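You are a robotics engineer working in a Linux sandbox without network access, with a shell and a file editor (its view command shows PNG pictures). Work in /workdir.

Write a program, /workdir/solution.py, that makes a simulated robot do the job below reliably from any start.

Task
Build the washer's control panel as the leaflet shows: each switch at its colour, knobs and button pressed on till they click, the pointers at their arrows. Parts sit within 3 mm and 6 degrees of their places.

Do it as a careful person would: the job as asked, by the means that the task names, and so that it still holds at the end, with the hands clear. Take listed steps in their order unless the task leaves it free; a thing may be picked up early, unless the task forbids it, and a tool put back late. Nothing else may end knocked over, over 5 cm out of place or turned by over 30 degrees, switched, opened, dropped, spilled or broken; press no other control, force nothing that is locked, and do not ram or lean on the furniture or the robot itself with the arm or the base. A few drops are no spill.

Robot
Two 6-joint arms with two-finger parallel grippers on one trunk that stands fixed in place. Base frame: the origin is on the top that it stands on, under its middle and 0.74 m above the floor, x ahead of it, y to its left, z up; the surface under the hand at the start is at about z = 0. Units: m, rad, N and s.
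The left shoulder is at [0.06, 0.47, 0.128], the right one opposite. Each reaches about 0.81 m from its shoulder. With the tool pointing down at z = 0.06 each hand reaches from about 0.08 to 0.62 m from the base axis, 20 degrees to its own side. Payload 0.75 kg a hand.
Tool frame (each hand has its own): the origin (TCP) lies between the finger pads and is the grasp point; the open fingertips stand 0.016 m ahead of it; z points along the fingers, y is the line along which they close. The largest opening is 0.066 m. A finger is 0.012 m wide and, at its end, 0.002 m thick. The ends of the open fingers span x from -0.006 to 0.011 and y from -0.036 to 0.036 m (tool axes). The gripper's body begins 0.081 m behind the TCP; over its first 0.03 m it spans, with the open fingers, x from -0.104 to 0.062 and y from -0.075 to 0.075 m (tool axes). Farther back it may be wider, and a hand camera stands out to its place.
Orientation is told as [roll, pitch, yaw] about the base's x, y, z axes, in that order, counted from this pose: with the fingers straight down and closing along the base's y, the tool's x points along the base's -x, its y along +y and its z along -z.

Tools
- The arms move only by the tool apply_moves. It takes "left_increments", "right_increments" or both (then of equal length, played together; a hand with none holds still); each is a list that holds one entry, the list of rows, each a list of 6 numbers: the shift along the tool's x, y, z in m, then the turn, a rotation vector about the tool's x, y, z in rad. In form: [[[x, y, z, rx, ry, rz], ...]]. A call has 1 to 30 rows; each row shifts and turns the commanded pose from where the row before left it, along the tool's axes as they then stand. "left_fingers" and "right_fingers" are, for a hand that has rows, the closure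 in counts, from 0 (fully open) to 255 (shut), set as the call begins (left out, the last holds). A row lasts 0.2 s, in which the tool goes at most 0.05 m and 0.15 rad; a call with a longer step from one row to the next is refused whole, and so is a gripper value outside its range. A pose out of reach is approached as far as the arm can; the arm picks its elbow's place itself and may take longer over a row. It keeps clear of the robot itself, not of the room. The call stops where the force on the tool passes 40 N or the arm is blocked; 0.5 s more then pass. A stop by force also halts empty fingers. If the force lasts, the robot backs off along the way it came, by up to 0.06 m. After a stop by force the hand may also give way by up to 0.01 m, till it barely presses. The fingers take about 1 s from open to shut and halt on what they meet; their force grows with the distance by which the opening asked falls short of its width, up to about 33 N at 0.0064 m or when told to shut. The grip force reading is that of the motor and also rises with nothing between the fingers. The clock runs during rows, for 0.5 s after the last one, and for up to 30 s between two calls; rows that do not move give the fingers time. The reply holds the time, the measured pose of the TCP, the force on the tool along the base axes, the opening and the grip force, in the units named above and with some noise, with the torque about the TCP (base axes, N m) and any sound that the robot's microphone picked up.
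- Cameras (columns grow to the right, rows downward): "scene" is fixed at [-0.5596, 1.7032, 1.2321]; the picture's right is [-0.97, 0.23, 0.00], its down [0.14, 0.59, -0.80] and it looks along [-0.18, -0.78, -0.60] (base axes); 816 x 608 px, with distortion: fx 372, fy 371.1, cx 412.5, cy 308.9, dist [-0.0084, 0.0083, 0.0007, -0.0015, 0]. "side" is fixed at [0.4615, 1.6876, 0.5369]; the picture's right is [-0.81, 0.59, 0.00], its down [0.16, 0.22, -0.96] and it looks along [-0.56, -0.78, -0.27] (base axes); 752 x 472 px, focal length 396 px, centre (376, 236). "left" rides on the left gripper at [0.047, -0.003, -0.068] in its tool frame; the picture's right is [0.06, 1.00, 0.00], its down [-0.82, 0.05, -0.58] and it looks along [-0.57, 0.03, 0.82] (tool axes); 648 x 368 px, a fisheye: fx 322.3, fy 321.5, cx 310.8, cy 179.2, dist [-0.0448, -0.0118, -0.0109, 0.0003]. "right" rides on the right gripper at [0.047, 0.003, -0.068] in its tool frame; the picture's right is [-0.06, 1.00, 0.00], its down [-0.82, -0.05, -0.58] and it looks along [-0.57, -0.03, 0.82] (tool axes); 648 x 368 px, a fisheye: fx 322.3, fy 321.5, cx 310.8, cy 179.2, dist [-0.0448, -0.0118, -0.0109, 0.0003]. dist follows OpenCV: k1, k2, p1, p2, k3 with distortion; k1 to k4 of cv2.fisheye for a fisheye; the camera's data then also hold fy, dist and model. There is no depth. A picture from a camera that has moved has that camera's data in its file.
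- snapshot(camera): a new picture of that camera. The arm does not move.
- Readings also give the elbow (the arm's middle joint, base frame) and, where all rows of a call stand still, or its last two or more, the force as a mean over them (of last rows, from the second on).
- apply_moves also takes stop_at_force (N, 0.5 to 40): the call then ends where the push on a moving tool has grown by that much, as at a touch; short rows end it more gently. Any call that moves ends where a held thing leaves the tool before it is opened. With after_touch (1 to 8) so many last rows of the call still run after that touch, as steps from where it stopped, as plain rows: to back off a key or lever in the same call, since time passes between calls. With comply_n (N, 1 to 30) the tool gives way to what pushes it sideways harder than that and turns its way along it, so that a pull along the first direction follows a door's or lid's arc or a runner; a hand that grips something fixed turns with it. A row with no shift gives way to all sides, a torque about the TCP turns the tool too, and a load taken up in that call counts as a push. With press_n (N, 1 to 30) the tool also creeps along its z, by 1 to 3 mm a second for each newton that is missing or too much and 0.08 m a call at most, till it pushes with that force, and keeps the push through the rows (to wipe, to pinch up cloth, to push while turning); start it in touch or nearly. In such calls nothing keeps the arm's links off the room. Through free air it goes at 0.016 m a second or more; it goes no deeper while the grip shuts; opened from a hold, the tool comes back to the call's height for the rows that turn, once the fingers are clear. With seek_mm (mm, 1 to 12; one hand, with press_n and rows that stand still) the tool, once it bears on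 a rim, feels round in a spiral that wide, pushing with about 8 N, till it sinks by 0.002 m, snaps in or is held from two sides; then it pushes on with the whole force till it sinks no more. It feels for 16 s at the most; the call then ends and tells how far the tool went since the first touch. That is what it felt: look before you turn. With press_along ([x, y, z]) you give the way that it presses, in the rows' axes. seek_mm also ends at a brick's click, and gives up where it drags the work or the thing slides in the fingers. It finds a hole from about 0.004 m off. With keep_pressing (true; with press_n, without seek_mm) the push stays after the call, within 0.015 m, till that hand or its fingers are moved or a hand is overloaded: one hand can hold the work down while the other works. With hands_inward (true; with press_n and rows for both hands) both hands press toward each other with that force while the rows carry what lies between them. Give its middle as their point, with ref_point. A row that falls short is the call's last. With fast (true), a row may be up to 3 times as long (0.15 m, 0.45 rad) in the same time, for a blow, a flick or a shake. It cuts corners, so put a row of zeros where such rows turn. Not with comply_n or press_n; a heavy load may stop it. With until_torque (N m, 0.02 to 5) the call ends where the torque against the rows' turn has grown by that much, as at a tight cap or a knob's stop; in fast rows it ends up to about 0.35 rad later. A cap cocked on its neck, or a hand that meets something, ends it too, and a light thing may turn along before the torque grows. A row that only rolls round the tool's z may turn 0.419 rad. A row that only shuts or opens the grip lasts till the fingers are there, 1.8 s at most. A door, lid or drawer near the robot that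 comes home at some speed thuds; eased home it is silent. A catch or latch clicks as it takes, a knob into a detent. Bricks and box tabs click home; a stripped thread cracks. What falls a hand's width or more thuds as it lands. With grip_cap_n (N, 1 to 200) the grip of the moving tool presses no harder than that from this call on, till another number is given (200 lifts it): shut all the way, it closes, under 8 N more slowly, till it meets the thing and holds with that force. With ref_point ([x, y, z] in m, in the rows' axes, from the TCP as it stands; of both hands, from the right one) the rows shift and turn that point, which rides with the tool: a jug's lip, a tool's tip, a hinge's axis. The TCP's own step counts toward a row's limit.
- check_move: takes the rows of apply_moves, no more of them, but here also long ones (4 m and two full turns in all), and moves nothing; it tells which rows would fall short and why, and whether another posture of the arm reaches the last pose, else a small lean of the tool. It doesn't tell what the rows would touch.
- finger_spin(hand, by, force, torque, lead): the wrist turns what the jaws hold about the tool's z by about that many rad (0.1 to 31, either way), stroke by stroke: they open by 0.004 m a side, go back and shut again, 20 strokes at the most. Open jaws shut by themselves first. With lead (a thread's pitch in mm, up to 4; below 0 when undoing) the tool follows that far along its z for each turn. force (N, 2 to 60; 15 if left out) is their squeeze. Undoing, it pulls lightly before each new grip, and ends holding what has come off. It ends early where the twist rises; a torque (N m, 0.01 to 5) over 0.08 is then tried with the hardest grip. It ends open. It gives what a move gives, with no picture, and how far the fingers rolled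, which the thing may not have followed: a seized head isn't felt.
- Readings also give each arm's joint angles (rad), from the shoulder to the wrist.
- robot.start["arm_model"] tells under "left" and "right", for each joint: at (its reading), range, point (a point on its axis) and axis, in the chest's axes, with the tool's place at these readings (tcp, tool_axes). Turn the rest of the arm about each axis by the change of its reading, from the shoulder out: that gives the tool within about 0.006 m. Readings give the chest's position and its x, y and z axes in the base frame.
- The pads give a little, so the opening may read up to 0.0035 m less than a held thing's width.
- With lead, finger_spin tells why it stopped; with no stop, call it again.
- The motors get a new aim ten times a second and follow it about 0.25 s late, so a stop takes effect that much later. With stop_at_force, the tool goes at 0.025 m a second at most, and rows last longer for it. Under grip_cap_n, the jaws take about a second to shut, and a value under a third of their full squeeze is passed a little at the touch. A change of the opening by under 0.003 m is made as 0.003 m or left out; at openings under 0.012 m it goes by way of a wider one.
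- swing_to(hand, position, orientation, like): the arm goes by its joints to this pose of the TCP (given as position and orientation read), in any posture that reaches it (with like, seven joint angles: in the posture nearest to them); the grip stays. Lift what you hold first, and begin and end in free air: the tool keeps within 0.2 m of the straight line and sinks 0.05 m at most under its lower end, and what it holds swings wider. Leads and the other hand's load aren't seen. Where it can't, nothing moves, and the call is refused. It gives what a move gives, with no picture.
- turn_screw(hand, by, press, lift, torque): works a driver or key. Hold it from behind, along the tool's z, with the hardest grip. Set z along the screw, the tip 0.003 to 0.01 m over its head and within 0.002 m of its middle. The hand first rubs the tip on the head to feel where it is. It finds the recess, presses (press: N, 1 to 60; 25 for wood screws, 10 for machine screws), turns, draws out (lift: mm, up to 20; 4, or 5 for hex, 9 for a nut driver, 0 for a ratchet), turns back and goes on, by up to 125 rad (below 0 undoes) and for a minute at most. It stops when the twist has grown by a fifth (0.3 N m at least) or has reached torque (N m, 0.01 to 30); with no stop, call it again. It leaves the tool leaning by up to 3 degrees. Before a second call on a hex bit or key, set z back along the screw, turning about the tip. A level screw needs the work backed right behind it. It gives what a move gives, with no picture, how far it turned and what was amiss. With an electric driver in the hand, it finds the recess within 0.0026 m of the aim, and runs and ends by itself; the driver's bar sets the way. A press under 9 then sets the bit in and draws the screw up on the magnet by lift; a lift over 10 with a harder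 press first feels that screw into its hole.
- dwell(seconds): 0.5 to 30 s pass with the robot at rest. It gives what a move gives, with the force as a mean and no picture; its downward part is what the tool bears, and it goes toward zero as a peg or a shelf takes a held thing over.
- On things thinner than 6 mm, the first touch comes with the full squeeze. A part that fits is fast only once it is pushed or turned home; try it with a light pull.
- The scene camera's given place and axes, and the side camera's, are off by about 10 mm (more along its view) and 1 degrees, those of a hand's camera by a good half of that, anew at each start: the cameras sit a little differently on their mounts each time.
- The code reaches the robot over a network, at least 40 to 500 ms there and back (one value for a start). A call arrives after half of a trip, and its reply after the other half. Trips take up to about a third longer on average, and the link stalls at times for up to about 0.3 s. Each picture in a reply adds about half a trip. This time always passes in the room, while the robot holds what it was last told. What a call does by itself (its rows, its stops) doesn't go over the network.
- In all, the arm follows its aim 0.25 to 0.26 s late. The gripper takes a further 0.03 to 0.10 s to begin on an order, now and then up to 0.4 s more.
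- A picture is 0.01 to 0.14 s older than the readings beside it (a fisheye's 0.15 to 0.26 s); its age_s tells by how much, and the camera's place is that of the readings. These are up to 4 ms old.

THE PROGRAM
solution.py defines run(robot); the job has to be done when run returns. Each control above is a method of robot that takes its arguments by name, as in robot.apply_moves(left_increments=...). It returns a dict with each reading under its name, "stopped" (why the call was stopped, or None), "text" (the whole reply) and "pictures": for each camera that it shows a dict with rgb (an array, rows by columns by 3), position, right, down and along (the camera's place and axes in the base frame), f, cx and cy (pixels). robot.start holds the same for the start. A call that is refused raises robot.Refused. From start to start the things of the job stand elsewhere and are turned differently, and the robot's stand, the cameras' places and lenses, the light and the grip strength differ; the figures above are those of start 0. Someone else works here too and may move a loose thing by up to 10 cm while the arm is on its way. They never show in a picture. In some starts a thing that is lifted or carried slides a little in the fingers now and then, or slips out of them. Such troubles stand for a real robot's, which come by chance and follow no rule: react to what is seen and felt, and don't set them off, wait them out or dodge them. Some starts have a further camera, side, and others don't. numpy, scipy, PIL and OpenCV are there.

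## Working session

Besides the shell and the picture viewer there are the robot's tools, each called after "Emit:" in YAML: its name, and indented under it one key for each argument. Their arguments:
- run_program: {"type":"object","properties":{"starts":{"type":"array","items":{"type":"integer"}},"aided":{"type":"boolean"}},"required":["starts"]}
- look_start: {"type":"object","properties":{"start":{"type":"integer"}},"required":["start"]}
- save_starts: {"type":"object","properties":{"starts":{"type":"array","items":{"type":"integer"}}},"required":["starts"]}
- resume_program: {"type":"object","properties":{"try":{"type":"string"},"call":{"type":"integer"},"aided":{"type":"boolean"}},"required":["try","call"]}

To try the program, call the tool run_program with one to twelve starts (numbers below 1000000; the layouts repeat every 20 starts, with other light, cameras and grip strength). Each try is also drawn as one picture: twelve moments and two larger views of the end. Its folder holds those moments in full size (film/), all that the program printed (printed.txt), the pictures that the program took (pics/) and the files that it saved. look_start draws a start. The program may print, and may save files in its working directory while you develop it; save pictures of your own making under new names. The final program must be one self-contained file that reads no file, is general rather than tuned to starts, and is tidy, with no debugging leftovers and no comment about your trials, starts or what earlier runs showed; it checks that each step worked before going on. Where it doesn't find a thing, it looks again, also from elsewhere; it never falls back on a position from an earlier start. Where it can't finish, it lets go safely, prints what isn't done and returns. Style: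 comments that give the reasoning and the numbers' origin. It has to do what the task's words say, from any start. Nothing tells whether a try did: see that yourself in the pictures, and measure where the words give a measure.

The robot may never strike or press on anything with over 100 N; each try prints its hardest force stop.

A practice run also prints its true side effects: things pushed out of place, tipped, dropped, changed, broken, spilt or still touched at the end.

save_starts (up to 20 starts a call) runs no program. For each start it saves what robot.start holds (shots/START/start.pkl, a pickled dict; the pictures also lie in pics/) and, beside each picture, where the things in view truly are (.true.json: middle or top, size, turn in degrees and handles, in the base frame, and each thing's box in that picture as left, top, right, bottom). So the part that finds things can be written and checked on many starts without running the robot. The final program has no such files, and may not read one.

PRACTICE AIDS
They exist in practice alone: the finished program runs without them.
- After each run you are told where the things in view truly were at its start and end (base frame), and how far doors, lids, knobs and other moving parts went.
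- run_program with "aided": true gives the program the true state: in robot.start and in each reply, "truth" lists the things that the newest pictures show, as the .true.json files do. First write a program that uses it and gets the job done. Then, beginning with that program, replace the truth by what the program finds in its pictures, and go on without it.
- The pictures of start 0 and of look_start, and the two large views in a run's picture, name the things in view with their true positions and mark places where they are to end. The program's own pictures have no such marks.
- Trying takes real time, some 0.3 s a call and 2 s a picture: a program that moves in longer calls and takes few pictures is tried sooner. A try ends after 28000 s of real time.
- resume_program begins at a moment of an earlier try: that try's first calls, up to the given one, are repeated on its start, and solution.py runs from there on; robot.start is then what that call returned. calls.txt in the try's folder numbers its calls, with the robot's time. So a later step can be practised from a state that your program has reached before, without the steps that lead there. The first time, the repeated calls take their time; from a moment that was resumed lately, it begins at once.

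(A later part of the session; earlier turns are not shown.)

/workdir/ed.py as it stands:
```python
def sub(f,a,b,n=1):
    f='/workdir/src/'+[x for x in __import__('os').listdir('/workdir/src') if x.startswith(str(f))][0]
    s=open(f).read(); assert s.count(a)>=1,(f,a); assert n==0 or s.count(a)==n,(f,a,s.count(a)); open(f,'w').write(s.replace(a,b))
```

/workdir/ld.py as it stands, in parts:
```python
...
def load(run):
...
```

```bash
cd /workdir && sed -n 1,330p src/80_job.py
```

```text
# ---------------------------------------------------------------------------
# The job
# ---------------------------------------------------------------------------

# What the leaflet puts on each switch's shaft.
ON_SHAFTS = {"blue": "small knob", "red": "small knob", "black": "large knob", "yellow": "small knob", "green": "button"}
# The fingers open this much wider than the part that they take or let go of.
PLAY = 12 * MM
# The least gap that the hand keeps to other things.
ROOM = 1.5 * MM
# Views of the chassis: heading (from the shoulder's), elevation, distance. Varied views calibrate best.
STUDY_VIEWS = [(0, 58, 0.25), (-55, 60, 0.2), (55, 60, 0.2), (-120, 55, 0.19), (120, 55, 0.19), (0, 75, 0.22),
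               (0, 45, 0.22), (-35, 50, 0.3), (35, 50, 0.3), (0, 42, 0.33)]


def fixtures():
    """Points on the mast, the arms' feet, the wall and the leaflet, which leans back from x = 0.49 at the nearest."""
    ring = np.c_[spin(X, np.arange(12) * 30 * DEG), np.zeros(12)]
    mast = [0.035 * ring + Z * z for z in np.arange(0, 0.5, 0.02)]
    feet = [0.06 * ring + [0.06, y, z] for y in (-0.47, 0.47) for z in np.arange(0, 0.2, 0.02)]
    leaflet = [[0.49 + 0.5 * z, y, z] for y in np.arange(-0.22, 0.33, 0.03) for z in np.arange(0.05, 0.28, 0.02)]
    wall = [[x, -0.6, z] for x in np.arange(0, 0.7, 0.03) for z in np.arange(0, 0.35, 0.03)]
    return np.concatenate([*mast, *feet, leaflet, wall])


def survey_poses(hand):
    """From these the camera sees its half of the bench, in three strips between the fingers."""
    return [viewpoint([x, y * hand.sign, 0], 0, 75 * DEG, 0.3) for x, y in [(0.32, 0.43), (0.3, 0.25), (0.26, 0.08)]]


class Job:
    def __init__(self, robot):
        self.left, self.right = self.hands = [Hand(robot, side) for side in ("left", "right")]
        self.calibration = Calibration(self.hands)
        self.chassis, self.fascia = Chassis(), Fascia()
        self.switches = [Switch(colour) for colour in SLOTS]
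        self.caps = [Cap(kind, colour) for colour, kind in ON_SHAFTS.items()]
        self.parts = [self.chassis, *self.switches, self.fascia, *self.caps]
        self.fixtures, self.rims = fixtures(), np.zeros((0, 3))

    def do(self):
        """The switches lie on the left hand's side and the rest on the right's; the chassis goes to each in turn."""
        self.survey()
        covers = [self.fascia, *self.caps]
        for _ in range(3):
            self.install(self.left, self.switches)
            self.bring_chassis(self.right, covers)
            if self.inspect(self.right, self.switches):
                break
        else:
            raise Trouble("the switches don't stay in their pockets")
        self.install(self.right, covers)
        self.inspect(self.right, covers)

    # -- What is where ------------------------------------------------------

    def use(self, hand):
        for other in self.hands:
            if other is not hand:
                other.park()

    def others(self, part):
        """The other things that stand on the bench; what is fitted to the chassis counts as one with it."""
        return [other for other in self.parts if other is not part and other.pose is not None
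                and (other is self.chassis or not other.fitted)]

    def obstacles(self, but=None):
        return np.concatenate([self.fixtures, self.rims] + [carry(part.pose, part.shape.points[::2]) for part in self.parts
                                                            if part is not but and part.pose is not None])

    def set_chassis(self, pose):
        for part in self.parts:
            if part.fitted:
                part.pose = pose @ part.seat

    def top_plate(self):
        """The panel's topmost plate, and its shape with what is fitted so far."""
        plate = self.fascia if self.fascia.fitted else self.chassis
        load = [(part.shape, (part.seat - plate.seat)[:3, 3]) for part in self.parts if part.fitted and part is not plate]
        return plate, plate.shape.bearing(load)

    def chassis_hidden(self):
        """Whether the fascia lies loose across the chassis."""
        return (self.fascia.pose is not None and not self.fascia.fitted
                and any(self.chassis.covers(self.fascia.pose @ frame(x * X), 0.04) for x in (-0.1, 0, 0.1)))

    def survey(self):
        """Looks over the whole bench, calibrates both hands on the chassis, and finds trays and parts."""
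        views = {}
        for hand in self.hands:
            self.use(hand)
            if not any(hand.travel(pose) and hand.tune_camera() for pose in survey_poses(hand)):
                raise Trouble(f"the {hand.side} camera doesn't show its fingers")
            views[hand] = [hand.look() for pose in survey_poses(hand) if hand.travel(pose)]
            for view in views[hand]:
                self.sight_chassis(view, BENCH)
            if self.chassis.pose is None:
                self.search(hand, self.chassis)
            self.study(hand, 6)
        for hand, sticks in zip(self.hands, [(), (-80, 80)]):
            for view in views[hand]:
                view.place()
            area = np.array([[0.22, 0.48], np.sort(np.array([0.15, 0.5]) * hand.sign)]).T
            self.rims = np.concatenate([self.rims, tray_edges(views[hand], area, sticks)])
        # Large things come first, so that no part of them is taken for a small one.
        for part in [self.fascia, *self.switches, *sorted(self.caps, key=lambda cap: cap.name)]:
            hand = self.left if part in self.switches else self.right
            fit = best_of(fit for view in views[hand] for fit in part.spot(view, BENCH, self.others(part)))
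            part.pose = fit.place if good(fit, 0.4) else None
            note_part("surveyed", part, fit)  # dev

    def sight_chassis(self, view, area):
        """Tells whether a view shows the chassis. If so, it adds to the calibration."""
        view.place()
        plate, shape = self.top_plate()
        guesses = plate.guesses(view, area) if plate is self.chassis else []
        if plate.pose is not None:
            guesses.append(plate.pose)
        fit = best_of(view.fit(shape, guess, weights(15, 5), 9) for guess in guesses)
        note("sight", view.hand.side, fit and fit.match, fit and fit.size)  # dev
        # A sighting needs about a third of the chassis in view.
        if not good(fit, 0.55) or fit.size < 70:
            return False
        self.set_chassis(self.calibration.add(fit, plate.seat))
        note_part("sighted", self.chassis, None)  # dev
        return True

    def study(self, hand, count):
        """Takes so many sightings of the chassis, from different sides, and gives their views."""
        self.use(hand)
        hand.open_to(OPENING)
        views = []
        for turn, elevation, distance in STUDY_VIEWS:
            middle = self.chassis.pose[:3, 3]
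            heading = np.arctan2(*(middle - hand.chain.shoulder)[1::-1]) + turn * DEG
            pose = viewpoint(middle, heading, elevation * DEG, distance)
            if hand.reaches(pose) and clearance(hand_shape(OPENING), pose, self.obstacles()) > 0.02 and hand.travel(pose):
                view = hand.look()
                if self.sight_chassis(view, area_around(self.chassis.pose, 0.15)):
                    views.append(view)
            if len(views) == count:
                break
        if not views:
            self.search(hand, self.chassis)
        return views

    def locate(self, view, part, area, least):
        """The fit of a loose part, whichever way it lies in an area, if a view shows it at least so well; or None.

        Among many guesses some fit by chance, so the less likely ones have to fit better.
        """
        others = self.others(part)
        known = [] if part.pose is None else [part.pose]
        floors = [(FLOOR, others, 0)]
        if known and self.chassis.covers(part.pose, 0.03):
            # Lost over the panel, it may have dropped into its seat, or lie anywhere but on a fitted part.
            known.append(self.chassis.pose @ part.seat)
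            top, riders = (WALL_TOP + FASCIA_TOP, self.caps) if self.fascia.fitted else (POCKET_TOP - 4, self.switches)
            beside = [other for other in others if other is not self.chassis] + [rider for rider in riders if rider.fitted]
            floors.append((top * MM, beside, 0.05))
        fits = [(part.fit_loose(view, pose, others), 0) for pose in known]
        for (floor, beside, doubt), tipped in product(floors, (False, True)):
            fits += [(fit, doubt + (0.08 if tipped else 0.02)) for fit in part.spot(view, area, beside, floor, tipped)
                     if floor == FLOOR or self.chassis.covers(fit.place, 0.02)]

        def merit(entry):
            fit, doubt = entry
            return fit.worth - doubt - 0.08 * sum(alike(fit.place, ghost) for ghost in part.ghosts)

        # It may also lean on something.
        fits += [(part.fit_loose(view, fit.place, others, lean=15), 0.12) for fit, _ in sorted(fits, key=merit)[-4:]]
        best = max(fits, key=merit, default=None)
        return best[0] if best and merit(best) > least else None

    def search(self, hand, part):
        """Looks for a thing from above its last place, then all over the bench."""
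        self.use(hand)
        hand.open_to(OPENING)
        targets = [] if part.pose is None else [part.pose[:3, 3] * [1, 1, 0]]
        targets += [np.array([x, y * hand.sign, 0]) for x in (0.36, 0.2) for y in (0.4, 0.25, 0.1, -0.05)]
        for turn in (0, 70, -70):
            for target in targets:
                heading = np.arctan2(*(target - hand.chain.shoulder)[1::-1]) + turn * DEG
                poses = [viewpoint(target, heading, elevation * DEG, 0.24) for elevation in (75, 60, 45)]
                pose = next((pose for pose in poses if hand.reaches(pose)
                             and clearance(hand_shape(OPENING), pose, self.obstacles(part)) > 0.02), None)
                if pose is None or not hand.travel(pose):
                    continue
                view = hand.look()
                if part is self.chassis:
                    if self.sight_chassis(view, BENCH):
                        return
                    continue
                fit = self.locate(view, part, BENCH, 0.43)
                note_part("searched", part, fit)  # dev
                if fit is not None:
                    part.pose = fit.place
                    return
        raise Trouble(f"the {part.name} is nowhere to be seen")

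    # -- Sliding the chassis ------------------------------------------------

    def bring_chassis(self, worker, parts):
        """Slides the chassis, if need be, till the worker reaches the empty seats of these parts."""
        parts = [part for part in parts if not part.fitted]
        for slides in range(10):
            place = np.r_[self.chassis.pose[:2, 3], yaw_of(self.chassis.pose)]
            if np.all(shortfalls(worker, place[None], parts, TILTS.max()) < 0):
                if slides and worker is self.left:
                    self.study(worker, 3)
                return
            loose = [carry(part.pose, part.shape.points[::12]) for part in self.others(self.chassis)]
            points = np.concatenate([self.fixtures[:12], self.rims[::3], *loose])[:, :2]
            miss, plan = plan_slides(place, worker, parts, self.hands, points[np.abs(points[:, 1]) < 0.35])
            note("plan", miss, [(hand.side, hitch * 1e3, shift * 1e3) for hand, hitch, shift in plan])  # dev
            if not plan:
                break
            try:
                self.slide(*plan[0])
            except Trouble as trouble:
                print("Sliding the chassis:", trouble)
                self.let_go(plan[0][0])
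            self.study(plan[0][0], 1)
        raise Trouble(f"the chassis can't be brought within the {worker.side} hand's reach")

    def slide(self, hand, hitch, shift):
        def path():
            count = round(np.linalg.norm(shift) / STRIDE)
            start = np.r_[self.chassis.pose[:2, 3], yaw_of(self.chassis.pose)][None]
            places = accumulate(range(count), lambda rows, _: slid(rows, hitch, shift / count), initial=start)
            return [upright([*rows[0, :2], 0], rows[0, 2]) for rows in places]

        self.use(hand)
        grasps = [grasp_at(hitch / MM, turn * DEG, tilt) for turn in (90, -90) for tilt in TILTS]
        grasps = self.rank_grasps(hand, self.chassis, grasps, path()[::-3] + path()[:1], -2 * MM)
        if not grasps:
            raise Trouble(f"the {hand.side} hand can't get at it")
        grasp = grasps[0]
        note("grasp chassis", *DETAIL[grasp.tobytes()])  # dev
        hand.open_to(OPENING)
        hand.go(aloft(self.chassis.pose @ grasp))
        before = self.chassis.pose
        self.check_panel(hand.look())
        if np.abs(carry(before, ENDS) - carry(self.chassis.pose, ENDS)).max() > 0.01:
            raise Trouble("it has been moved")
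        self.take_hold(hand, self.chassis, grasp)
        poses = [pose @ grasp for pose in path()]
        for pose in poses[::-2][-2::-1]:
            if not hand.move(pose, 8 * MM, free=False):
                raise Trouble("it is stuck")
            note("  sliding", tw(twist_between(pose, hand.tool)), hand.force, hand.width * 1e3)  # dev
        # The soft arm trails its command under the load, so the command has to go beyond the end.
        beyond = np.zeros(3)
        for _ in range(3):
            short = (poses[-1] - hand.tool)[:3, 3] * [1, 1, 0]
            if np.linalg.norm(short) > 4 * MM:
                beyond += 0.8 * short
                hand.move(frame(beyond) @ poses[-1], 8 * MM, free=False)
                note("  beyond", tw(twist_between(poses[-1], hand.tool)), hand.force, hand.width * 1e3)  # dev
        self.set_chassis(path()[-1])
        self.calibration.moved(self.chassis.pose)
        self.let_go(hand)

    # -- Taking and letting go ----------------------------------------------

    def rank_grasps(self, hand, part, grasps, poses, room=ROOM):
        """Those grasps that serve at all these poses of a part, the best first: least stretch and lean, most room."""
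        obstacles = np.concatenate([self.fixtures, self.rims]) if part is self.chassis else self.obstacles(part)
        nearby = [obstacles[np.linalg.norm(obstacles - pose[:3, 3], axis=1) < 0.5] for pose in poses]
        floors = np.array([carry(pose, part.shape.points)[:, 2].min() for pose in poses])
        ranked = []
        for grasp in grasps:
            tools = np.array(poses) @ grasp
            # The hand's body clears the bench up to this lean; sideways, the fingers would tip the part.
            if tools[:, 2, 2].max() > -np.cos(47 * DEG) or np.abs(tools[:, 2, 1]).max() > np.sin(20 * DEG):
                continue
            if not (all(hand.reaches(tool, WORK_STRETCH + 0.02) for tool in tools)
                    and all(hand.reaches(aloft(tool), MOST_STRETCH + 0.008) for tool in tools[[0, -1]])):
                continue
            # The fingers mustn't catch anything else as they shut.
            shapes = [hand_shape(round(part.width(grasp) + play, 3)) for play in (PLAY, PLAY / 2, 0)]
            gap = min(clearance(shape, tool, points) for shape in shapes for tool, points in zip(tools, nearby))
            height = ((shapes[0].corners @ tools[:, 2, :3].T).min(axis=0) + tools[:, 2, 3] - floors).min()
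            rolls = np.array([hand.joints_for(tool)[5] for tool in tools])
            if gap < room or height < ROOM or part is self.chassis and np.abs(np.diff(rolls)).max() > 2:
                continue
            # Leaning the camera down gives a flatter, poorer view than leaning it up.
            tilts = np.arcsin(tools[:, 2, 0]) / TILTS.max()
            cost = ((max(hand.stretch(tools).max() - EASY_STRETCH, 0) / 0.03) ** 2 + np.mean(tilts ** 2 * np.where(tilts > 0, 1, 1.7))
                    + (max(7 * MM - gap, 0) / (3 * MM)) ** 2 + 0.1 * np.ptp(rolls) + 0.05 * np.abs(rolls).max())
            # What went wrong with one grasp may go well with another.
            cost += 2 * sum(np.linalg.norm(twist_between(grasp, other)[3:]) < 12 * DEG for other in part.tried_grasps)
            ranked.append((cost, grasp))
            DETAIL[grasp.tobytes()] = (cost, tilts[[0, -1]] * 25, gap * 1e3, rolls[[0, -1]], hand.stretch(tools[[0, -1]]) * 1e3)  # dev
        return [grasp for _, grasp in sorted(ranked, key=lambda pair: pair[0])]

    def stopovers(self, hand, part):
        """Free places near a hand for a part, as nearly upright as can be; let go, it falls the rest of the way."""
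        obstacles = self.obstacles(part)
        spots = [np.array([x, y * hand.sign, FLOOR]) for x in np.arange(0.24, 0.41, 0.04) for y in np.arange(0.1, 0.43, 0.04)]
        spots.sort(key=lambda spot: -np.linalg.norm((obstacles - spot)[:, :2], axis=1).min())
        # A part rights itself from up to about 40 degrees. One that is upside down is first laid on its side.
        tilts = np.unique(np.minimum(np.array([0, 15, 35, 100]) * DEG, tilt_of(part.pose)))
        for tilt, spot, yaw in product(tilts, spots[:4], circle(8)):
            hinge = unit(np.cross(part.pose[:3, 2], Z))
            pose = part.lying(spot, rot(Z * yaw) @ rot(hinge * (tilt_of(part.pose) - tilt)) @ part.pose[:3, :3])
            if clearance(part.shape, pose, obstacles) > 0.015:
                yield pose

    def plan_move(self, hand, part):
        """A grasp for a loose part, and the stopover that it needs if it can't go straight to its seat (else None)."""
        # If there is no other way, the fingers may brush something.
        for room in (ROOM, -2 * MM):
            for grasp in self.rank_grasps(hand, part, part.grasps, [part.pose, self.chassis.pose @ part.seat], room):
                note("grasp", part.name, "cost/tilt/gap/rolls/stretch", *DETAIL[grasp.tobytes()])  # dev
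                return grasp, None
            grasps = self.rank_grasps(hand, part, [*part.grasps, *part.spare_grasps], [part.pose], room)
            for place in self.stopovers(hand, part):
                for grasp in self.rank_grasps(hand, part, grasps, [part.pose, place], room):
                    note("grasp FOR STOPOVER", part.name, *DETAIL[grasp.tobytes()], place[:3, 3] * 1e3, tilt_of(part.pose) / DEG, tilt_of(place) / DEG)  # dev
                    return grasp, place
        raise Trouble(f"the {hand.side} hand can't get at the {part.name}")

    def take_hold(self, hand, part, grasp):
        """Goes down from above a part and shuts the fingers on it."""
        target = part.pose @ grasp
        hand.open_to(part.width(grasp) + PLAY)
        hand.move(raised(target, 0.025), 0.015)
        for height in (15 * MM, 7 * MM, 2.5 * MM, 0):
            pose = raised(target, height)
```

```bash
cd /workdir && sed -n 331,622p src/80_job.py
```

```text
            hand.ease(pose, carry(pose, PAD), free=height > 5 * MM)
            if hand.tool[2, 3] > pose[2, 3] + 4 * MM:
                raise Trouble("the fingers came down on something")
        note("  at grasp", tw(twist_between(target, hand.tool)))  # dev
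        hand.open_to(0)
        part.grip = inverse(grasp)
        note("  closed", hand.width * 1e3, tw(twist_between(target, hand.tool)))  # dev
        self.check_hold(hand, part)

    def holds(self, hand, part):
        # The pads give by up to 3.5 mm. Any wider, and something else is caught between the fingers as well.
        return -3.5 * MM < hand.width - part.width(inverse(part.grip)) < 0.5 * MM

    def check_hold(self, hand, part):
        if not self.holds(hand, part):
            raise Trouble(f"the {part.name} isn't in the fingers")

    def let_go(self, hand):
        """Opens a little, without a jerk from the strained joints, and lifts the hand clear."""
        hand.relax()
        hand.open_to(min(hand.width + PLAY - 2 * MM, OPENING))
        hand.move(raised(hand.tool, 0.02), 6 * MM, free=False)
        hand.move(aloft(hand.tool), 0.02)
        hand.open_to(OPENING)

    def pick(self, hand, part):
        """Takes a loose part, after a last look at it. Gives the grasp and stopover that plan_move chose."""
        for _ in range(5):
            grasp, stopover = self.plan_move(hand, part)
            hand.open_to(OPENING)
            hand.go(raised(part.pose @ grasp @ frame(-0.02 * Z), 0.03))
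            ghosts, part.ghosts = part.ghosts, []
            fit = self.locate(hand.look(), part, area_around(part.pose, 0.03), 0.46)
            note_part("hover", part, fit)  # dev
            if fit is None:
                part.ghosts = ghosts + [part.pose]
                part.tried_grasps.append(grasp)
                self.search(hand, part)
                continue
            before, part.pose = part.pose, fit.place
            # Otherwise the grasp was chosen for another pose, and the view was a poor one.
            if alike(before, part.pose) and self.rank_grasps(hand, part, [grasp], [part.pose], -2 * MM):
                if stopover is None and not self.chassis.covers(part.pose, 0.01):
                    part.homes = [part.pose]
                part.tried_grasps.append(grasp)
                self.take_hold(hand, part, grasp)
                return grasp, stopover
        raise Trouble(f"the {part.name} couldn't be made out")

    def set_down(self, hand, part, places):
        """Sets a held part down at the first of some places that the hand gets to, or else where it is."""
        hand.relax()
        grasp = inverse(part.grip)
        arrivals = (place for place in places if self.rank_grasps(hand, part, [grasp], [place], -2 * MM)
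                    and hand.travel(raised(place, 0.02) @ grasp, roomy=part is self.fascia))
        place = next(arrivals, None)
        held = hand.tool @ part.grip
        if place is None:
            place = part.lying(carry(held, part.middle) * [1, 1, 0], held[:3, :3])
        self.sink(hand, part, place, (held - place)[2, 3])
        part.pose = hand.tool @ part.grip

    # -- Fitting --------------------------------------------------------------

    def check_panel(self, view, held=()):
        """Brings the panel's pose up to date from a close view of its topmost plate."""
        plate, shape = self.top_plate()
        pose = levelled(self.chassis.pose) @ plate.seat
        starts = [frame(shift * MM) @ pose for shift in (0 * Z, 3 * X, -3 * X, 3 * Y, -3 * Y)]
        fit = best_of(view.fit(shape, pose, weights([3, 3, 0.8], [0.2, 0.2, 1]), 3, held, start) for start in starts)
        note_part("panel", plate, fit)  # dev
        if not good(fit, FAIR_MATCH):
            raise Trouble("the panel isn't where it was")
        self.set_chassis(fit.place @ inverse(plate.seat))

    def install(self, hand, parts):
        """Fits those parts that aren't in yet, in their order. After a mishap it starts afresh with the part at hand."""
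        self.bring_chassis(hand, parts)
        for part in parts:
            attempts = iter(range(9))
            while not part.fitted:
                if next(attempts, None) is None:
                    raise Trouble(f"the {part.name} couldn't be fitted")
                try:
                    self.attempt(hand, part)
                except Trouble as trouble:
                    print(f"Fitting the {part.name}:", trouble)
                    note("TROUBLE", part.name, trouble)  # dev
                    self.recover(hand, part)
                    self.bring_chassis(hand, parts)

    def attempt(self, hand, part):
        """Takes a part to its seat, or to a stopover on the way there."""
        self.use(hand)
        hand.heard = ""
        if part.pose is None:
            self.search(hand, part)
        if part is self.fascia and not self.chassis_hidden():
            self.preview(hand)
        grasp, stopover = self.pick(hand, part)
        if stopover is None:
            self.insert(hand, part, grasp)
            self.let_go(hand)
            self.confirm(hand, part)
        else:
            self.set_down(hand, part, [stopover])
            self.let_go(hand)
            self.search(hand, part)

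    def recover(self, hand, part):
        """Leaves the hand empty and clear, and the places of panel and part freshly known."""
        # After its click a knob must never be pulled: it would bring switch and fascia with it.
        part.fitted = isinstance(part, Cap) and "snap" in hand.heard
        if hand.closure == 255 and not part.fitted:
            # A stop may have halted the fingers.
            hand.open_to(0)
            part.pose = hand.tool @ part.grip
            note("RECOVER", part.name, part.pose[:3, 3] * 1e3, hand.width * 1e3)  # dev
            with suppress(Trouble):
                self.check_hold(hand, part)
                self.set_down(hand, part, [*part.homes, *self.stopovers(hand, part)])
        self.let_go(hand)
        if not part.fitted:
            self.search(hand, part)
        if not self.chassis_hidden():
            self.calibration.moved(self.chassis.pose)
            self.study(hand, 1)

    def preview(self, hand):
        """A held fascia hides the chassis. So the hand looks first, from where it is going to be."""
        grasp, _ = self.plan_move(hand, self.fascia)
        hand.open_to(OPENING)
        hand.go(raised(self.chassis.pose @ self.fascia.seat @ grasp, 0.03))
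        self.check_panel(hand.look())

    def see_held(self, hand, part, grasp):
        """Finds out how a part sits in the fingers, and where the panel under it is."""
        self.check_hold(hand, part)
        view = hand.look()
        fit = part.fit_held(view, hand.tool, grasp, part.grip)
        note_part("held", part, fit, tw(twist_between(hand.tool @ inverse(grasp), fit.place)))  # dev
        if not good(fit, FAIR_MATCH):
            raise Trouble("it sits askew in the fingers")
        part.pose, part.grip = fit.place, inverse(hand.tool) @ fit.place
        if part is not self.fascia:
            self.check_panel(view, [part])

    def insert(self, hand, part, grasp):
        """Brings a held part to its seat. If it lands on the rim, it is lifted, seen anew and aimed a little aside."""
        hover = 0.03 if part is self.fascia else part.rim + 0.014
        hand.go(raised(self.chassis.pose @ part.seat, hover) @ grasp, roomy=part is self.fascia)
        for aside in [0 * X, 0 * X, X, -X, Y, -Y]:
            self.see_held(hand, part, grasp)
            seat = self.chassis.pose @ part.seat
            aim = seat @ frame(0.9 * MM * aside)
            # It is stopped either by the rim or by the seat; half way between them tells which.
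            if self.sink(hand, part, aim, self.line_up(hand, part, aim)) < part.rim / 2 or "snap" in hand.heard:
                break
            hand.relax()
            hand.move(raised(hand.tool, hover - (hand.tool @ part.grip - seat)[2, 3]), 6 * MM, free=False)
        else:
            raise Trouble("it doesn't go in")
        if isinstance(part, Cap):
            self.set_pointer(hand, part, grasp)
            self.press(hand, 4 * MM)

    def step(self, hand, part, pose, free):
        """Eases a held part to a pose. Gives by how much it is then off that pose, as a twist."""
        hand.ease(pose @ inverse(part.grip), pose[:3, 3], free)
        self.check_hold(hand, part)
        offset = twist_between(pose, hand.tool @ part.grip)
        note("  z", pose[2, 3] * 1e3 - part.seat[2, 3] * 1e3, tw(offset), hand.force, hand.width * 1e3, hand.heard)  # dev
        return offset

    def line_up(self, hand, part, seat):
        """Brings a held part just above the rim of its seat, and gives its height above the seat there.

        Each step down is also a chance to aim better. They get shorter till the aim is good.
        """
        level = max((hand.tool @ part.grip - seat)[2, 3] - 3 * MM, part.rim + 8 * MM)
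        hand.move(raised(seat, level) @ inverse(part.grip), 6 * MM)
        for _ in range(12):
            level -= np.clip((level - part.rim - 2 * MM) / 2.5, 0.3 * MM, 3 * MM)
            offset = self.step(hand, part, raised(seat, level), level > part.rim + 1.5 * MM)
            if level < part.rim + 4 * MM and np.hypot(*offset[:2]) < 0.4 * MM and abs(offset[5]) < 0.3 * DEG:
                break
        return level

    def sink(self, hand, part, seat, level):
        """Lowers a held part from a level above a seat till it is stopped, and gives its height then."""
        behind = 0
        # The arm pushes with about 2 N for each millimetre that it stays behind.
        while behind < 2.5 * MM and level > -9 * MM:
            level -= 2 * MM
            behind = self.step(hand, part, raised(seat, level), False)[2]
        return level + behind

    def set_pointer(self, hand, part, grasp):
        """The click fixes a knob as it stands, so its pointer is checked just before."""
        for _ in range(3):
            if part.name == "button" or "snap" in hand.heard:
                return
            self.see_held(hand, part, grasp)
            turn = wrap(yaw_of(self.chassis.pose) - yaw_of(part.pose))
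            note("  pointer", turn / DEG, tw(twist_between(self.chassis.pose @ part.seat, part.pose)))  # dev
            if abs(turn) < 2 * DEG:
                return
            hand.move(part.pose @ upright([0, 0, 0], turn) @ inverse(part.grip), free=False)

    def press(self, hand, way):
        """Pushes down, 2 N at a time, till the click comes or the hand has sunk by that way."""
        start = hand.tool[2, 3]
        # A knob clicks at about 15 N, within 1.5 mm.
        for _ in range(20):
            if "snap" in hand.heard or hand.force[2] > 32 or hand.tool[2, 3] < start - way or not hand.bear(2 * MM):
                break
            note("  press", (hand.tool[2, 3] - start) * 1e3, hand.force, hand.width * 1e3, hand.heard)  # dev

    def push_home(self, hand, part):
        """Where the fingers slid down a knob before it clicked, their shut tips push on its top."""
        top = raised(self.chassis.pose @ part.seat, part.height)[:3, 3]
        pose = frame(top, hand.tool[:3, :3]) @ frame(-TIPS)
        hand.open_to(0)
        hand.move(raised(pose, 0.02), 0.015)
        for level in np.arange(12, -7, -2) * MM:
            hand.ease(raised(pose, level), top + level * Z, level > 7 * MM)
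            if hand.tool[2, 3] > pose[2, 3] + level + 2.5 * MM:
                self.press(hand, 4 * MM)
                break
        hand.relax()
        hand.move(aloft(hand.tool), 0.015, free=False)
        hand.open_to(OPENING)

    def find_placed(self, view, part):
        """Where a view shows a part near its seat, as a twist from the seat; or None."""
        if part is not self.fascia:
            self.check_panel(view, [] if part.fitted else [part])
        seat = self.chassis.pose @ part.seat
        fit = part.fit_placed(view, seat, [each for each in self.parts if each.fitted and each is not part])
        note_part("CONFIRM", part, fit, tw(twist_between(seat, fit.place)))  # dev
        return twist_between(seat, fit.place) if good(fit, FAIR_MATCH) else None

    def confirm(self, hand, part):
        """Checks by eye and ear that a part sits in its place, and counts it to the panel."""
        part.pose = self.chassis.pose @ part.seat
        offset = self.find_placed(hand.look(), part)
        if offset is not None:
            part.pose = nudged(self.chassis.pose @ part.seat, offset)
        if isinstance(part, Cap):
            if "snap" not in hand.heard and offset is not None and abs(offset[5]) < 5 * DEG:
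                self.push_home(hand, part)
            if "snap" not in hand.heard:
                raise Trouble("it doesn't click")
        elif offset is None or not seated(part, offset):
            raise Trouble("it doesn't sit in its place")
        part.fitted = True
        self.set_chassis(self.chassis.pose)

    def inspect(self, hand, parts):
        """Looks the panel over from several sides. Tells whether each of the parts was seen in its seat."""
        unseen = list(parts)
        for view in self.study(hand, 3):
            view.place()
            offsets = {part: self.find_placed(view, part) for part in unseen}
            unseen = [part for part, offset in offsets.items() if offset is None or not seated(part, offset)]
        note("INSPECTED, unseen:", [part.name for part in unseen])  # dev
        for part in unseen:
            part.fitted = False
        return not unseen


def seated(part, offset):
    """Whether a part at this twist from its seat is in. It has 1 mm of play, and the pictures add as much again."""
    ends = carry(frame(offset[:3], rot(offset[3:])), np.outer([-1, 1], X) * part.half[0])
    turn = np.linalg.norm(offset[3:] * [1, 1, part.name != "button"])
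    # Caught on a rim or a pin, it would stand 8 mm too high there.
    return np.hypot(*offset[:2]) < 2.5 * MM and ends[:, 2].max() < 4.5 * MM and turn < 6 * DEG


def run(robot):
    robot = Recorder(robot)  # dev
    job = Job(robot)
    try:
        job.do()
    except Trouble as trouble:
        print("Stopped:", trouble)
    for hand in job.hands:
        with suppress(Trouble):
            hand.park()
    missing = [part.name for part in job.parts if not part.fitted]
    print("Not fitted: " + ", ".join(missing) if missing else "The panel is built.")
    robot.save()  # dev
```

```bash
cd /workdir && cat src/47_things.py exp/probe.py
```

```text
# ---------------------------------------------------------------------------
# The things of the job: how each is found in a picture, held and seated
# ---------------------------------------------------------------------------

# Where things can lie: between the mast and the leaflet, and short of the wall on the right.
BENCH = np.array([[0.06, -0.56], [0.54, 0.6]])
# Most small parts stand on a tray's floor, which is this high.
FLOOR = 4 * MM
# Right fits find half of the expected edges or more, wrong ones up to a third. The fair match is
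# for things that have to be within a few millimetres of a known place, where chance does less.
GOOD_MATCH, FAIR_MATCH = 0.5, 0.35
DOWN = np.diag([-1.0, 1, -1])
# The middle of that part of the pads which does the holding, and of the fingertips, in the tool frame.
PAD = np.array([0.003, 0, 0.010])
TIPS = np.array([0.0035, 0, 0.016])
# Leaning the hand gains up to 0.09 m of reach; any more and its body comes down on the shafts.
TILTS = np.array([0, 9, -9, 17, -17, 25, -25]) * DEG


def circle(count):
    return np.arange(count) * 2 * np.pi / count


def grasp_at(point_mm, turn, tilt):
    """The tool's pose on a part: the pads at a point, closing along a turned y, the hand leaning about that line."""
    return frame(np.array(point_mm) * MM, rot(Z * turn) @ rot(Y * tilt) @ DOWN) @ frame(-PAD)


def best_of(fits):
    return max(fits, key=lambda fit: fit.worth, default=None)


def good(fit, least=GOOD_MATCH):
    return fit is not None and fit.worth > least


class Part:
    """A thing of the job: its shape and, once seen, its pose in the base frame.

    seat is its place in the chassis's frame, rim the height above that from which it is guided
    (or stopped), and half its body's half sizes. With its grasps it can be brought to its seat;
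    the spare ones only serve to move it to a better place.
    """

    # How far (degrees) it may turn about its upright in the fingers.
    roll = 0.6
    spare_grasps = ()

    def __init__(self, name, shape, seat_mm, rim_mm, half_mm):
        self.name, self.shape, self.on_panel = name, shape, shape
        self.seat, self.rim, self.half = frame(np.array(seat_mm) * MM), rim_mm * MM, np.array(half_mm) * MM
        self.middle = Z * self.half[2]
        # The grip is its pose in the tool frame while it is held.
        self.pose = self.grip = None
        self.fitted = False
        # Where it can be put back, where a closer look didn't show it, and how the hand has gone for it.
        self.homes, self.ghosts, self.tried_grasps = [], [], []

    def covers(self, pose, margin):
        """Whether a pose lies over or under this part's footprint."""
        place = np.r_[pose[:2, 3], self.pose[2, 3]]
        return np.all(np.abs(carry(inverse(self.pose), place))[:2] < self.half[:2] + margin)

    def lying(self, spot, axes):
        """Its pose with these axes, its middle over a spot and its lowest point level with that."""
        lowest = ((self.shape.points - self.middle) @ axes[2]).min()
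        return frame(spot - Z * lowest, axes) @ frame(-self.middle)

    def spot(self, view, area, others, floor=FLOOR, tipped=False):
        """The fits of this part wherever on an area of a floor the view hints at it and no other part is."""
        return [self.fit_loose(view, guess, others) for guess in self.guesses(view, area, floor, tipped)
                if not any(other.covers(guess @ frame(self.middle), 3 * MM) for other in others)]

    def fit_loose(self, view, guess, others, lean=1):
        return view.fit(self.shape_at(guess), guess, weights([6, 6, 2 + lean / 4], [lean, lean, 20], guess[:3, :3].T), 5, others)

    def shape_at(self, pose):
        return self.on_panel if carry(pose, self.middle)[2] > WALL_TOP * MM else self.shape

    def fit_held(self, view, tool, grasp, grip):
        """Finds the part in the fingers, which took it by a grasp and had it last at a grip.

        The pads centre it and square it up, but it may slide along them, most of all downward.
        """
        firmness = weights([3, 0.5, 2.5], [0.6, 1, self.roll], rot(Z * np.arctan2(-grasp[0, 1], grasp[1, 1])))
        taken = tool @ inverse(grasp)
        slides = [taken @ frame(-Z * slide * MM) for slide in (0, 4, 8, 12)]
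        starts = [(taken, tool @ grip)] + [(taken, taken @ frame(side * 3 * MM * grasp[:3, 0])) for side in (-1, 1)]
        return best_of(view.fit(self.on_panel, prior, firmness, 3, start=start)
                       for prior, start in starts + list(zip(slides, slides)))

    def fit_placed(self, view, seat, others):
        """Finds the part in or on top of its seat."""
        starts = [frame(shift * MM) @ seat for shift in (0 * Z, 4 * Z, 8 * Z, 2 * X, -2 * X, 2 * Y, -2 * Y)]
        return best_of(view.fit(self.on_panel, seat, weights([2, 2, 3], 3), 3, others, start) for start in starts)


class Switch(Part):
    def __init__(self, colour):
        super().__init__(f"{colour} switch", switch_shape(colour), (SLOTS[colour], 0, PLATE_TOP),
                         POCKET_TOP - PLATE_TOP, (switch_half_width(colour), 11.9, SWITCH_TOP / 2))
        self.colour = colour
        # The fingertips keep 3.5 mm above the pocket's rim.
        self.grasps = [grasp_at((0, 0, 17.5), turn, tilt) for turn in (0, np.pi) for tilt in TILTS]
        self.spare_grasps = [grasp_at((0, 0, 14), turn, tilt) for turn in circle(4) for tilt in circle(36)]

    def width(self, grasp):
        return 2 * np.abs(grasp[:3, 1]) @ self.half

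    def guesses(self, view, area, floor, tipped):
        # It can lie on three of its sides, or on its terminals and its shaft's tip.
        ways = [X * 90, Y * 90, -Y * 90, -X * 116] if tipped else [0 * X]
        seeds = TopView([view], floor + 0.011, area, 0.03).patches(self.colour, (13, 13), count=3)
        return [self.lying(seed[:3, 3] + Z * floor, rot(Z * yaw) @ rot(way * DEG))
                for seed in seeds for way in ways for yaw in circle(12)]


class Cap(Part):
    """A knob or the button."""

    roll = 10

    def __init__(self, kind, colour):
        radius, height, _ = CAPS[kind]
        self.cue = "teal" if kind == "button" else "grey"
        # Pressed home, it keeps 1 mm above the fascia.
        seat = WALL_TOP + FASCIA_TOP + 1
        super().__init__(kind, cap_shape(kind, self.cue), (SLOTS[colour], 0, seat), PLATE_TOP + SHAFT_TOP - seat,
                         (radius, radius, height / 2))
        self.radius, self.height = radius * MM, height * MM
        # Against the grey fascia its colour tells nothing.
        self.on_panel = cap_shape(kind, "any")
        self.grasps = [grasp_at((0, 0, height - 5.5), turn, tilt) for turn in circle(24) for tilt in TILTS]
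        self.spare_grasps = [grasp_at((0, 0, 10), turn, tilt) for turn in circle(24) for tilt in circle(36)]

    def width(self, grasp):
        return 2 * self.radius

    def guesses(self, view, area, floor, tipped):
        ways = [rot(Z * yaw) @ rot(X * 90 * DEG) for yaw in circle(12)] if tipped else [np.eye(3)]
        seeds = TopView([view], floor + 0.01, area, 0.04).patches(self.cue, self.half[:2] / MM, count=10, most=0.4)
        return [self.lying(seed[:3, 3] + Z * floor, way) for seed in seeds for way in ways]

    def fit_loose(self, view, guess, others, lean=1):
        """The outline leaves open which end is which and where the pointer is; the colours tell both."""
        first = super().fit_loose(view, self.pointing(view, guess), others, lean)
        if not good(first, 0.15):
            return first
        pose = self.top_first(view, first.place)
        # Its rims are easily taken for one another, which puts it a little too near or too far.
        toward = unit((view.base_cam - pose)[:3, 3] * [1, 1, 0])
        return best_of(view.fit(self.shape_at(pose), self.pointing(view, frame(shift * MM * toward) @ pose),
                                weights(2, [lean, lean, 5]), 2, others) for shift in (0, 2.5, -2.5))

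    def top_first(self, view, pose):
        """The pose, turned end over end if the dark hole for the shaft isn't where it should be."""
        facing = unit(carry(inverse(pose), view.base_cam[:3, 3]) - self.middle)[2]
        ring = rot(np.outer(circle(12), Z)) @ X
        points = carry(pose, np.array([1.2 * MM * ring, 0.6 * self.radius * ring]) + Z * self.height * (facing > 0))
        if abs(facing) < 0.3 or not view.clear(carry(view.cam_base, points[0])).all():
            return pose
        middle, around = np.percentile(view.colours(points).sum(axis=2), 70, axis=1)
        return pose @ frame(2 * self.middle, rot(X * np.pi)) if (middle < 0.6 * around) == (facing > 0) else pose

    def pointing(self, view, pose):
        """The pose, turned so that its y runs along the teal pointer, if that is in view. The button has none."""
        if self.name == "button" or carry(inverse(pose), view.base_cam[:3, 3])[2] < 2 * self.height:
            return pose
        angles = circle(90)
        lines = rot(np.outer(angles, Z)) @ Y
        points = lines[:, None] * np.linspace(0.3, 0.85, 8)[:, None] * self.radius + Z * self.height
        teal = (view.colours(carry(pose, points)) @ CUES["teal"]).mean(axis=1)
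        peak = np.maximum(teal - (teal.max() + np.median(teal)) / 2, 0)
        return pose @ upright([0, 0, 0], np.angle(peak @ np.exp(1j * angles)))


class Fascia(Part):
    def __init__(self):
        # Its holes pass the shafts with 2 mm to spare; the chassis's pins, 8 mm high, are the close fit.
        super().__init__("fascia", fascia_shape(), (0, 0, WALL_TOP), 8, (140, 42, FASCIA_TOP / 2))
        self.grasps = [grasp_at((0, LIP_Y, 13), turn, tilt) for turn in (0, np.pi) for tilt in TILTS]

    def width(self, grasp):
        return 5.8 * MM

    def guesses(self, view, area, floor, tipped):
        seeds = TopView([view], 0.015, area, 0.16).patches("grey", (140, 43), circle(48)[:24], 3, 0.35)
        # It lies on two sticks, 14 mm up, or has slid off them with its lip down; fallen, it may lie on anything.
        ways = [(0.002, 0), (0.025, -15 * DEG), (0.04, 0)] if tipped else [(0.014, 0), (0.014, 18 * DEG)]
        return [seed @ upright([0, 0, height], yaw) @ frame([x, 0, 0], rot(-X * tilt))
                for seed in seeds for yaw in (0, np.pi) for height, tilt in ways for x in (-0.012, 0, 0.012)]

    def fit_loose(self, view, guess, others, lean=1):
        """Any long straight thing fits its outline; only the fascia also has teal arrows."""
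        fit = view.fit(self.shape, guess, weights([15, 8, 5], [8 + lean / 2, 3 + lean / 2, 6]), 12, others)
        arrows = np.array([(x, 25.4, FASCIA_TOP) for colour, x in SLOTS.items() if colour != "green"]) * MM
        arrows = arrows[view.clear(carry(fit.pose, arrows))]
        on, beside = (view.colours(carry(fit.place, arrows + aside * MM * X)) for aside in (0, 9))
        # An arrow's contrast is 0.05 to 0.35, by how near it is.
        if not len(arrows) or ((on - beside) @ CUES["teal"] / (beside.mean(axis=1) + 25)).min() < 0.03:
            fit.match *= 0.6
        return fit


class Chassis(Part):
    def __init__(self):
        super().__init__("chassis", chassis_shape(), (0, 0, 0), 0, (138, 46, WALL_TOP / 2))
        self.fitted = True

    def width(self, grasp):
        return 11.3 * MM

    def guesses(self, view, area):
        """Any two of the coloured patches fix a pose. Their true spacing also corrects the camera's height."""
        top, eye = TopView([view], PLATE_TOP * MM, area + [[-0.1], [0.1]], 0.03), view.base_cam[:3, 3]
        found = [(SLOTS[colour] * MM, raised(seed, PLATE_TOP * MM)[:3, 3])
                 for colour in ("blue", "red", "yellow", "green") for seed in top.patches(colour, (11, 11), count=3)]
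        poses = []
        for (x, first), (other_x, second) in permutations(found, 2):
            scale = (other_x - x) / (np.linalg.norm(second - first) + 1e-9)
            if 0.75 < scale < 1.35:
                middle = upright(eye + scale * ((first + second) / 2 - eye), np.arctan2(*(second - first)[1::-1]))
                poses.append(middle @ frame([-(x + other_x) / 2, 31 * MM, -PLATE_TOP * MM]))
        return poses


def tray_edges(views, area, sticks):
    """Points around the rim of the tray that stands in an area, and around the sticks that bear the fascia.

    The tray is 310 by 250 mm, and rim and sticks are 14 mm high. It is found to about 3 mm, which is added.
    """
    found = TopView(views, 0.012, area, 0.17).patches("beige", (154, 124), np.arange(-12, 13, 1.5) * DEG, 1, 0.15, 12)
    boxes = [((0, 0), (153.5 + out, 123.5 + out)) for out in (-4, 0, 4)] + [((x, -65), (8, 53)) for x in sticks]
    corners = np.array([(1, 1), (-1, 1), (-1, -1), (1, -1), (1, 1)])
    points = np.concatenate([middle + np.linspace(start, end, int(np.abs(end - start) @ half / 4)) * half
                             for middle, half in boxes for start, end in zip(corners, corners[1:])])
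    note("tray", [(pose[:2, 3] * 1e3, yaw_of(pose) / DEG) for pose in found])  # dev
    return carry(found[0], np.c_[points, np.full(len(points), 14)] * MM) if found else np.zeros((0, 3))


def run(robot):
    robot = Recorder(robot)
    rng = np.random.default_rng(int(abs(robot.start['left_position'][0]) * 1e6)); out = []
    hands = [Hand(robot, side) for side in ("left", "right")]
    for hand in hands: hand.park()
    for hand in hands:
        for n in range(260):
            centre = hand.chain.shoulder * [1, 1, 0] if n % 4 else np.zeros(3)
            az = rng.uniform(-95, 40) * DEG * hand.sign if n % 4 else rng.uniform(-30, 80) * DEG * hand.sign
            away = rot(Z * az) @ X
            axes = rot(Z * rng.uniform(-np.pi, np.pi)) @ rot(Y * rng.choice([0, 0, 17, -17, 25, -25, 40, -40]) * DEG) @ DOWN
            z = rng.choice([0.02, 0.03, 0.03, 0.06, 0.105, 0.16])
            poses = [frame(centre + away * r + Z * z, axes) for r in np.arange(0.3, 0.04, -0.01)]
            if not hand.reaches(poses[0]): continue
            q = hand.joints_for(poses[0]); way = [hand.chain.forward(j) for j in np.linspace(hand.aim, q, 4)]
            allp = way[:-1] + poses
            rows = [twist_between(a, b).tolist() for a, b in zip(allp, allp[1:])]
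            try: r = robot.check_move(**{hand.side + '_increments': [rows]})
            except Exception as e: out.append((hand.side, n, None, repr(e))); continue
            out.append((hand.side, n, np.array(allp[1:]), r['text']))
    pickle.dump(out, open('probe.pkl', 'wb')); robot.save(); print(len(out)); print(out[3][3]); print(out[5][3])
```

```bash
cd /workdir && cat > c3.py <<'EOF'
import pickle, re, numpy as np
from collections import Counter
out=pickle.load(open('runs/011_start141/probe.pkl','rb'))
print(len(out))
for o in out[:12]: print(o[0],o[1],o[3][:420]); print()
C=Counter()
for o in out:
    for m in re.findall(r'\(row \d+: ([^;)]*)',o[3]): C[re.sub(r'[\d.]+','#',m)]+=1
print(C)
EOF
python3 c3.py; cat rv.py; cat ed.py
```

```text
420
left 0 left hand would fall short: row 27, 28 (row 27: the arm would meet the robot's body; short by 0.012 m and 0.0 rad; no clear posture reaches the last pose from here)

left 1 left hand would fall short: row 17, 18, 19, 20, 21, 22, 23, 24, 25, 26, 27, 28 (row 17: the arm would meet the robot's body; short by 0.013 m and 0.0 rad; no clear posture reaches the last pose from here)

left 2 left hand would fall short: row 18, 19, 20, 21, 22, 23, 24, 25, 26, 27, 28 (row 18: the arm would meet the robot's body; short by 0.006 m and 0.0 rad; no clear posture reaches the last pose from here)

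left 3 left hand would fall short: row 18, 19, 20, 21, 22, 23, 24, 25, 26, 27, 28 (row 18: the arm would meet the robot's body; short by 0.013 m and 0.0 rad; no clear posture reaches the last pose from here)

left 4 left hand would fall short: row 27, 28 (row 27: the arm would meet the robot's body; short by 0.004 m and 0.0 rad; no clear posture reaches the last pose from here)

left 5 left hand would fall short: row 18, 19, 20, 21, 22, 23, 24, 25, 26, 27, 28 (row 18: the arm would meet the robot's body; short by 0.013 m and 0.0 rad; no clear posture reaches the last pose from here)

left 6 left hand would fall short: row 19, 20, 21, 22, 23, 24, 25, 26, 27, 28 (row 19: the arm would meet the robot's body; short by 0.005 m and 0.0 rad; no clear posture reaches the last pose from here)

left 7 left hand would fall short: row 20, 21, 22, 23, 24, 25, 26, 27, 28 (row 20: the arm would meet the robot's body; short by 0.011 m and 0.0 rad; no clear posture reaches the last pose from here)

left 8 every row is in reach

left 9 left hand would fall short: row 17, 18, 19, 20, 21, 22, 23, 24, 25, 26, 27, 28 (row 17: the arm would meet the robot's body; short by 0.01 m and 0.0 rad; no clear posture reaches the last pose from here)

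left 10 left hand would fall short: row 19, 20, 21, 22, 23, 24, 25, 26, 27, 28 (row 19: the arm would meet the robot's body; short by 0.005 m and 0.0 rad; no clear posture reaches the last pose from here)

left 11 left hand would fall short: row 23, 24, 25, 26, 27, 28 (row 23: the arm would meet the robot's body; short by 0.004 m and 0.0 rad; no clear posture reaches the last pose from here)

Counter({"the arm would meet the robot's body": 390, 'joint # at its end (# is at the shoulder': 2})
from lib import *
import types,re
def note(*a): pass
def tpose(t):
    if 'fascia' in t['name']: return frame(t['centre'], rot(Z * t['yaw'] * DEG) @ rot(-X * t['tilt'] * DEG)) @ frame([0, 0, -0.0105])
    return upright([t['centre'][0], t['centre'][1], t['foot_top_z'][0]], t['yaw'] * DEG) @ frame([0, -0.0052 if 'switch' in t['name'] else 0, 0])
def getlog(run): return pickle.load(open(f'/workdir/runs/{run}/log.pkl','rb'))
def mkview(L,i):
    l=L[i]; v=l['view']; p=dict(l['r']['pictures'][v['side']]); p['rgb']=cv2.imdecode(np.frombuffer(p['png'],np.uint8),1)
    tool=v['base_cam']@v['cam_tool']
    h=types.SimpleNamespace(balance=v['balance'],joints=v['joints'],cam_tool=v['cam_tool'],width=v['width'],side=v['side'],tool=tool,pose_at=lambda j:tool)
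    w=View(p,h); w.truth=l['r'].get('truth') or []; w.i=i; w.tool=tool; return w
def tagged(run):
    """(index, kind, rest of the line) for notes that came from a view"""
    for ln in open(f'/workdir/runs/{run}/notes.txt'):
        m=re.match(r'\[(\d+) \d+\] (held|CONFIRM|hover|panel|searched|sight|CHECK|sits|seen) (.*)',ln)
        if m: yield int(m[1]),m[2],m[3]
def tr(v,name,near=None):
    T=[t for t in v.truth if name in t['name'] and 'tray' not in t['name']]
    if not T: return None
    return T[0] if near is None else min(T,key=lambda t:np.linalg.norm(np.array(t['centre'])-near))
R7=['007_start%d'%s for s in (101,104,107,108,113,115)]
def sub(f,a,b,n=1):
    f='/workdir/src/'+[x for x in __import__('os').listdir('/workdir/src') if x.startswith(str(f))][0]
    s=open(f).read(); assert s.count(a)>=1,(f,a); assert n==0 or s.count(a)==n,(f,a,s.count(a)); open(f,'w').write(s.replace(a,b))
```

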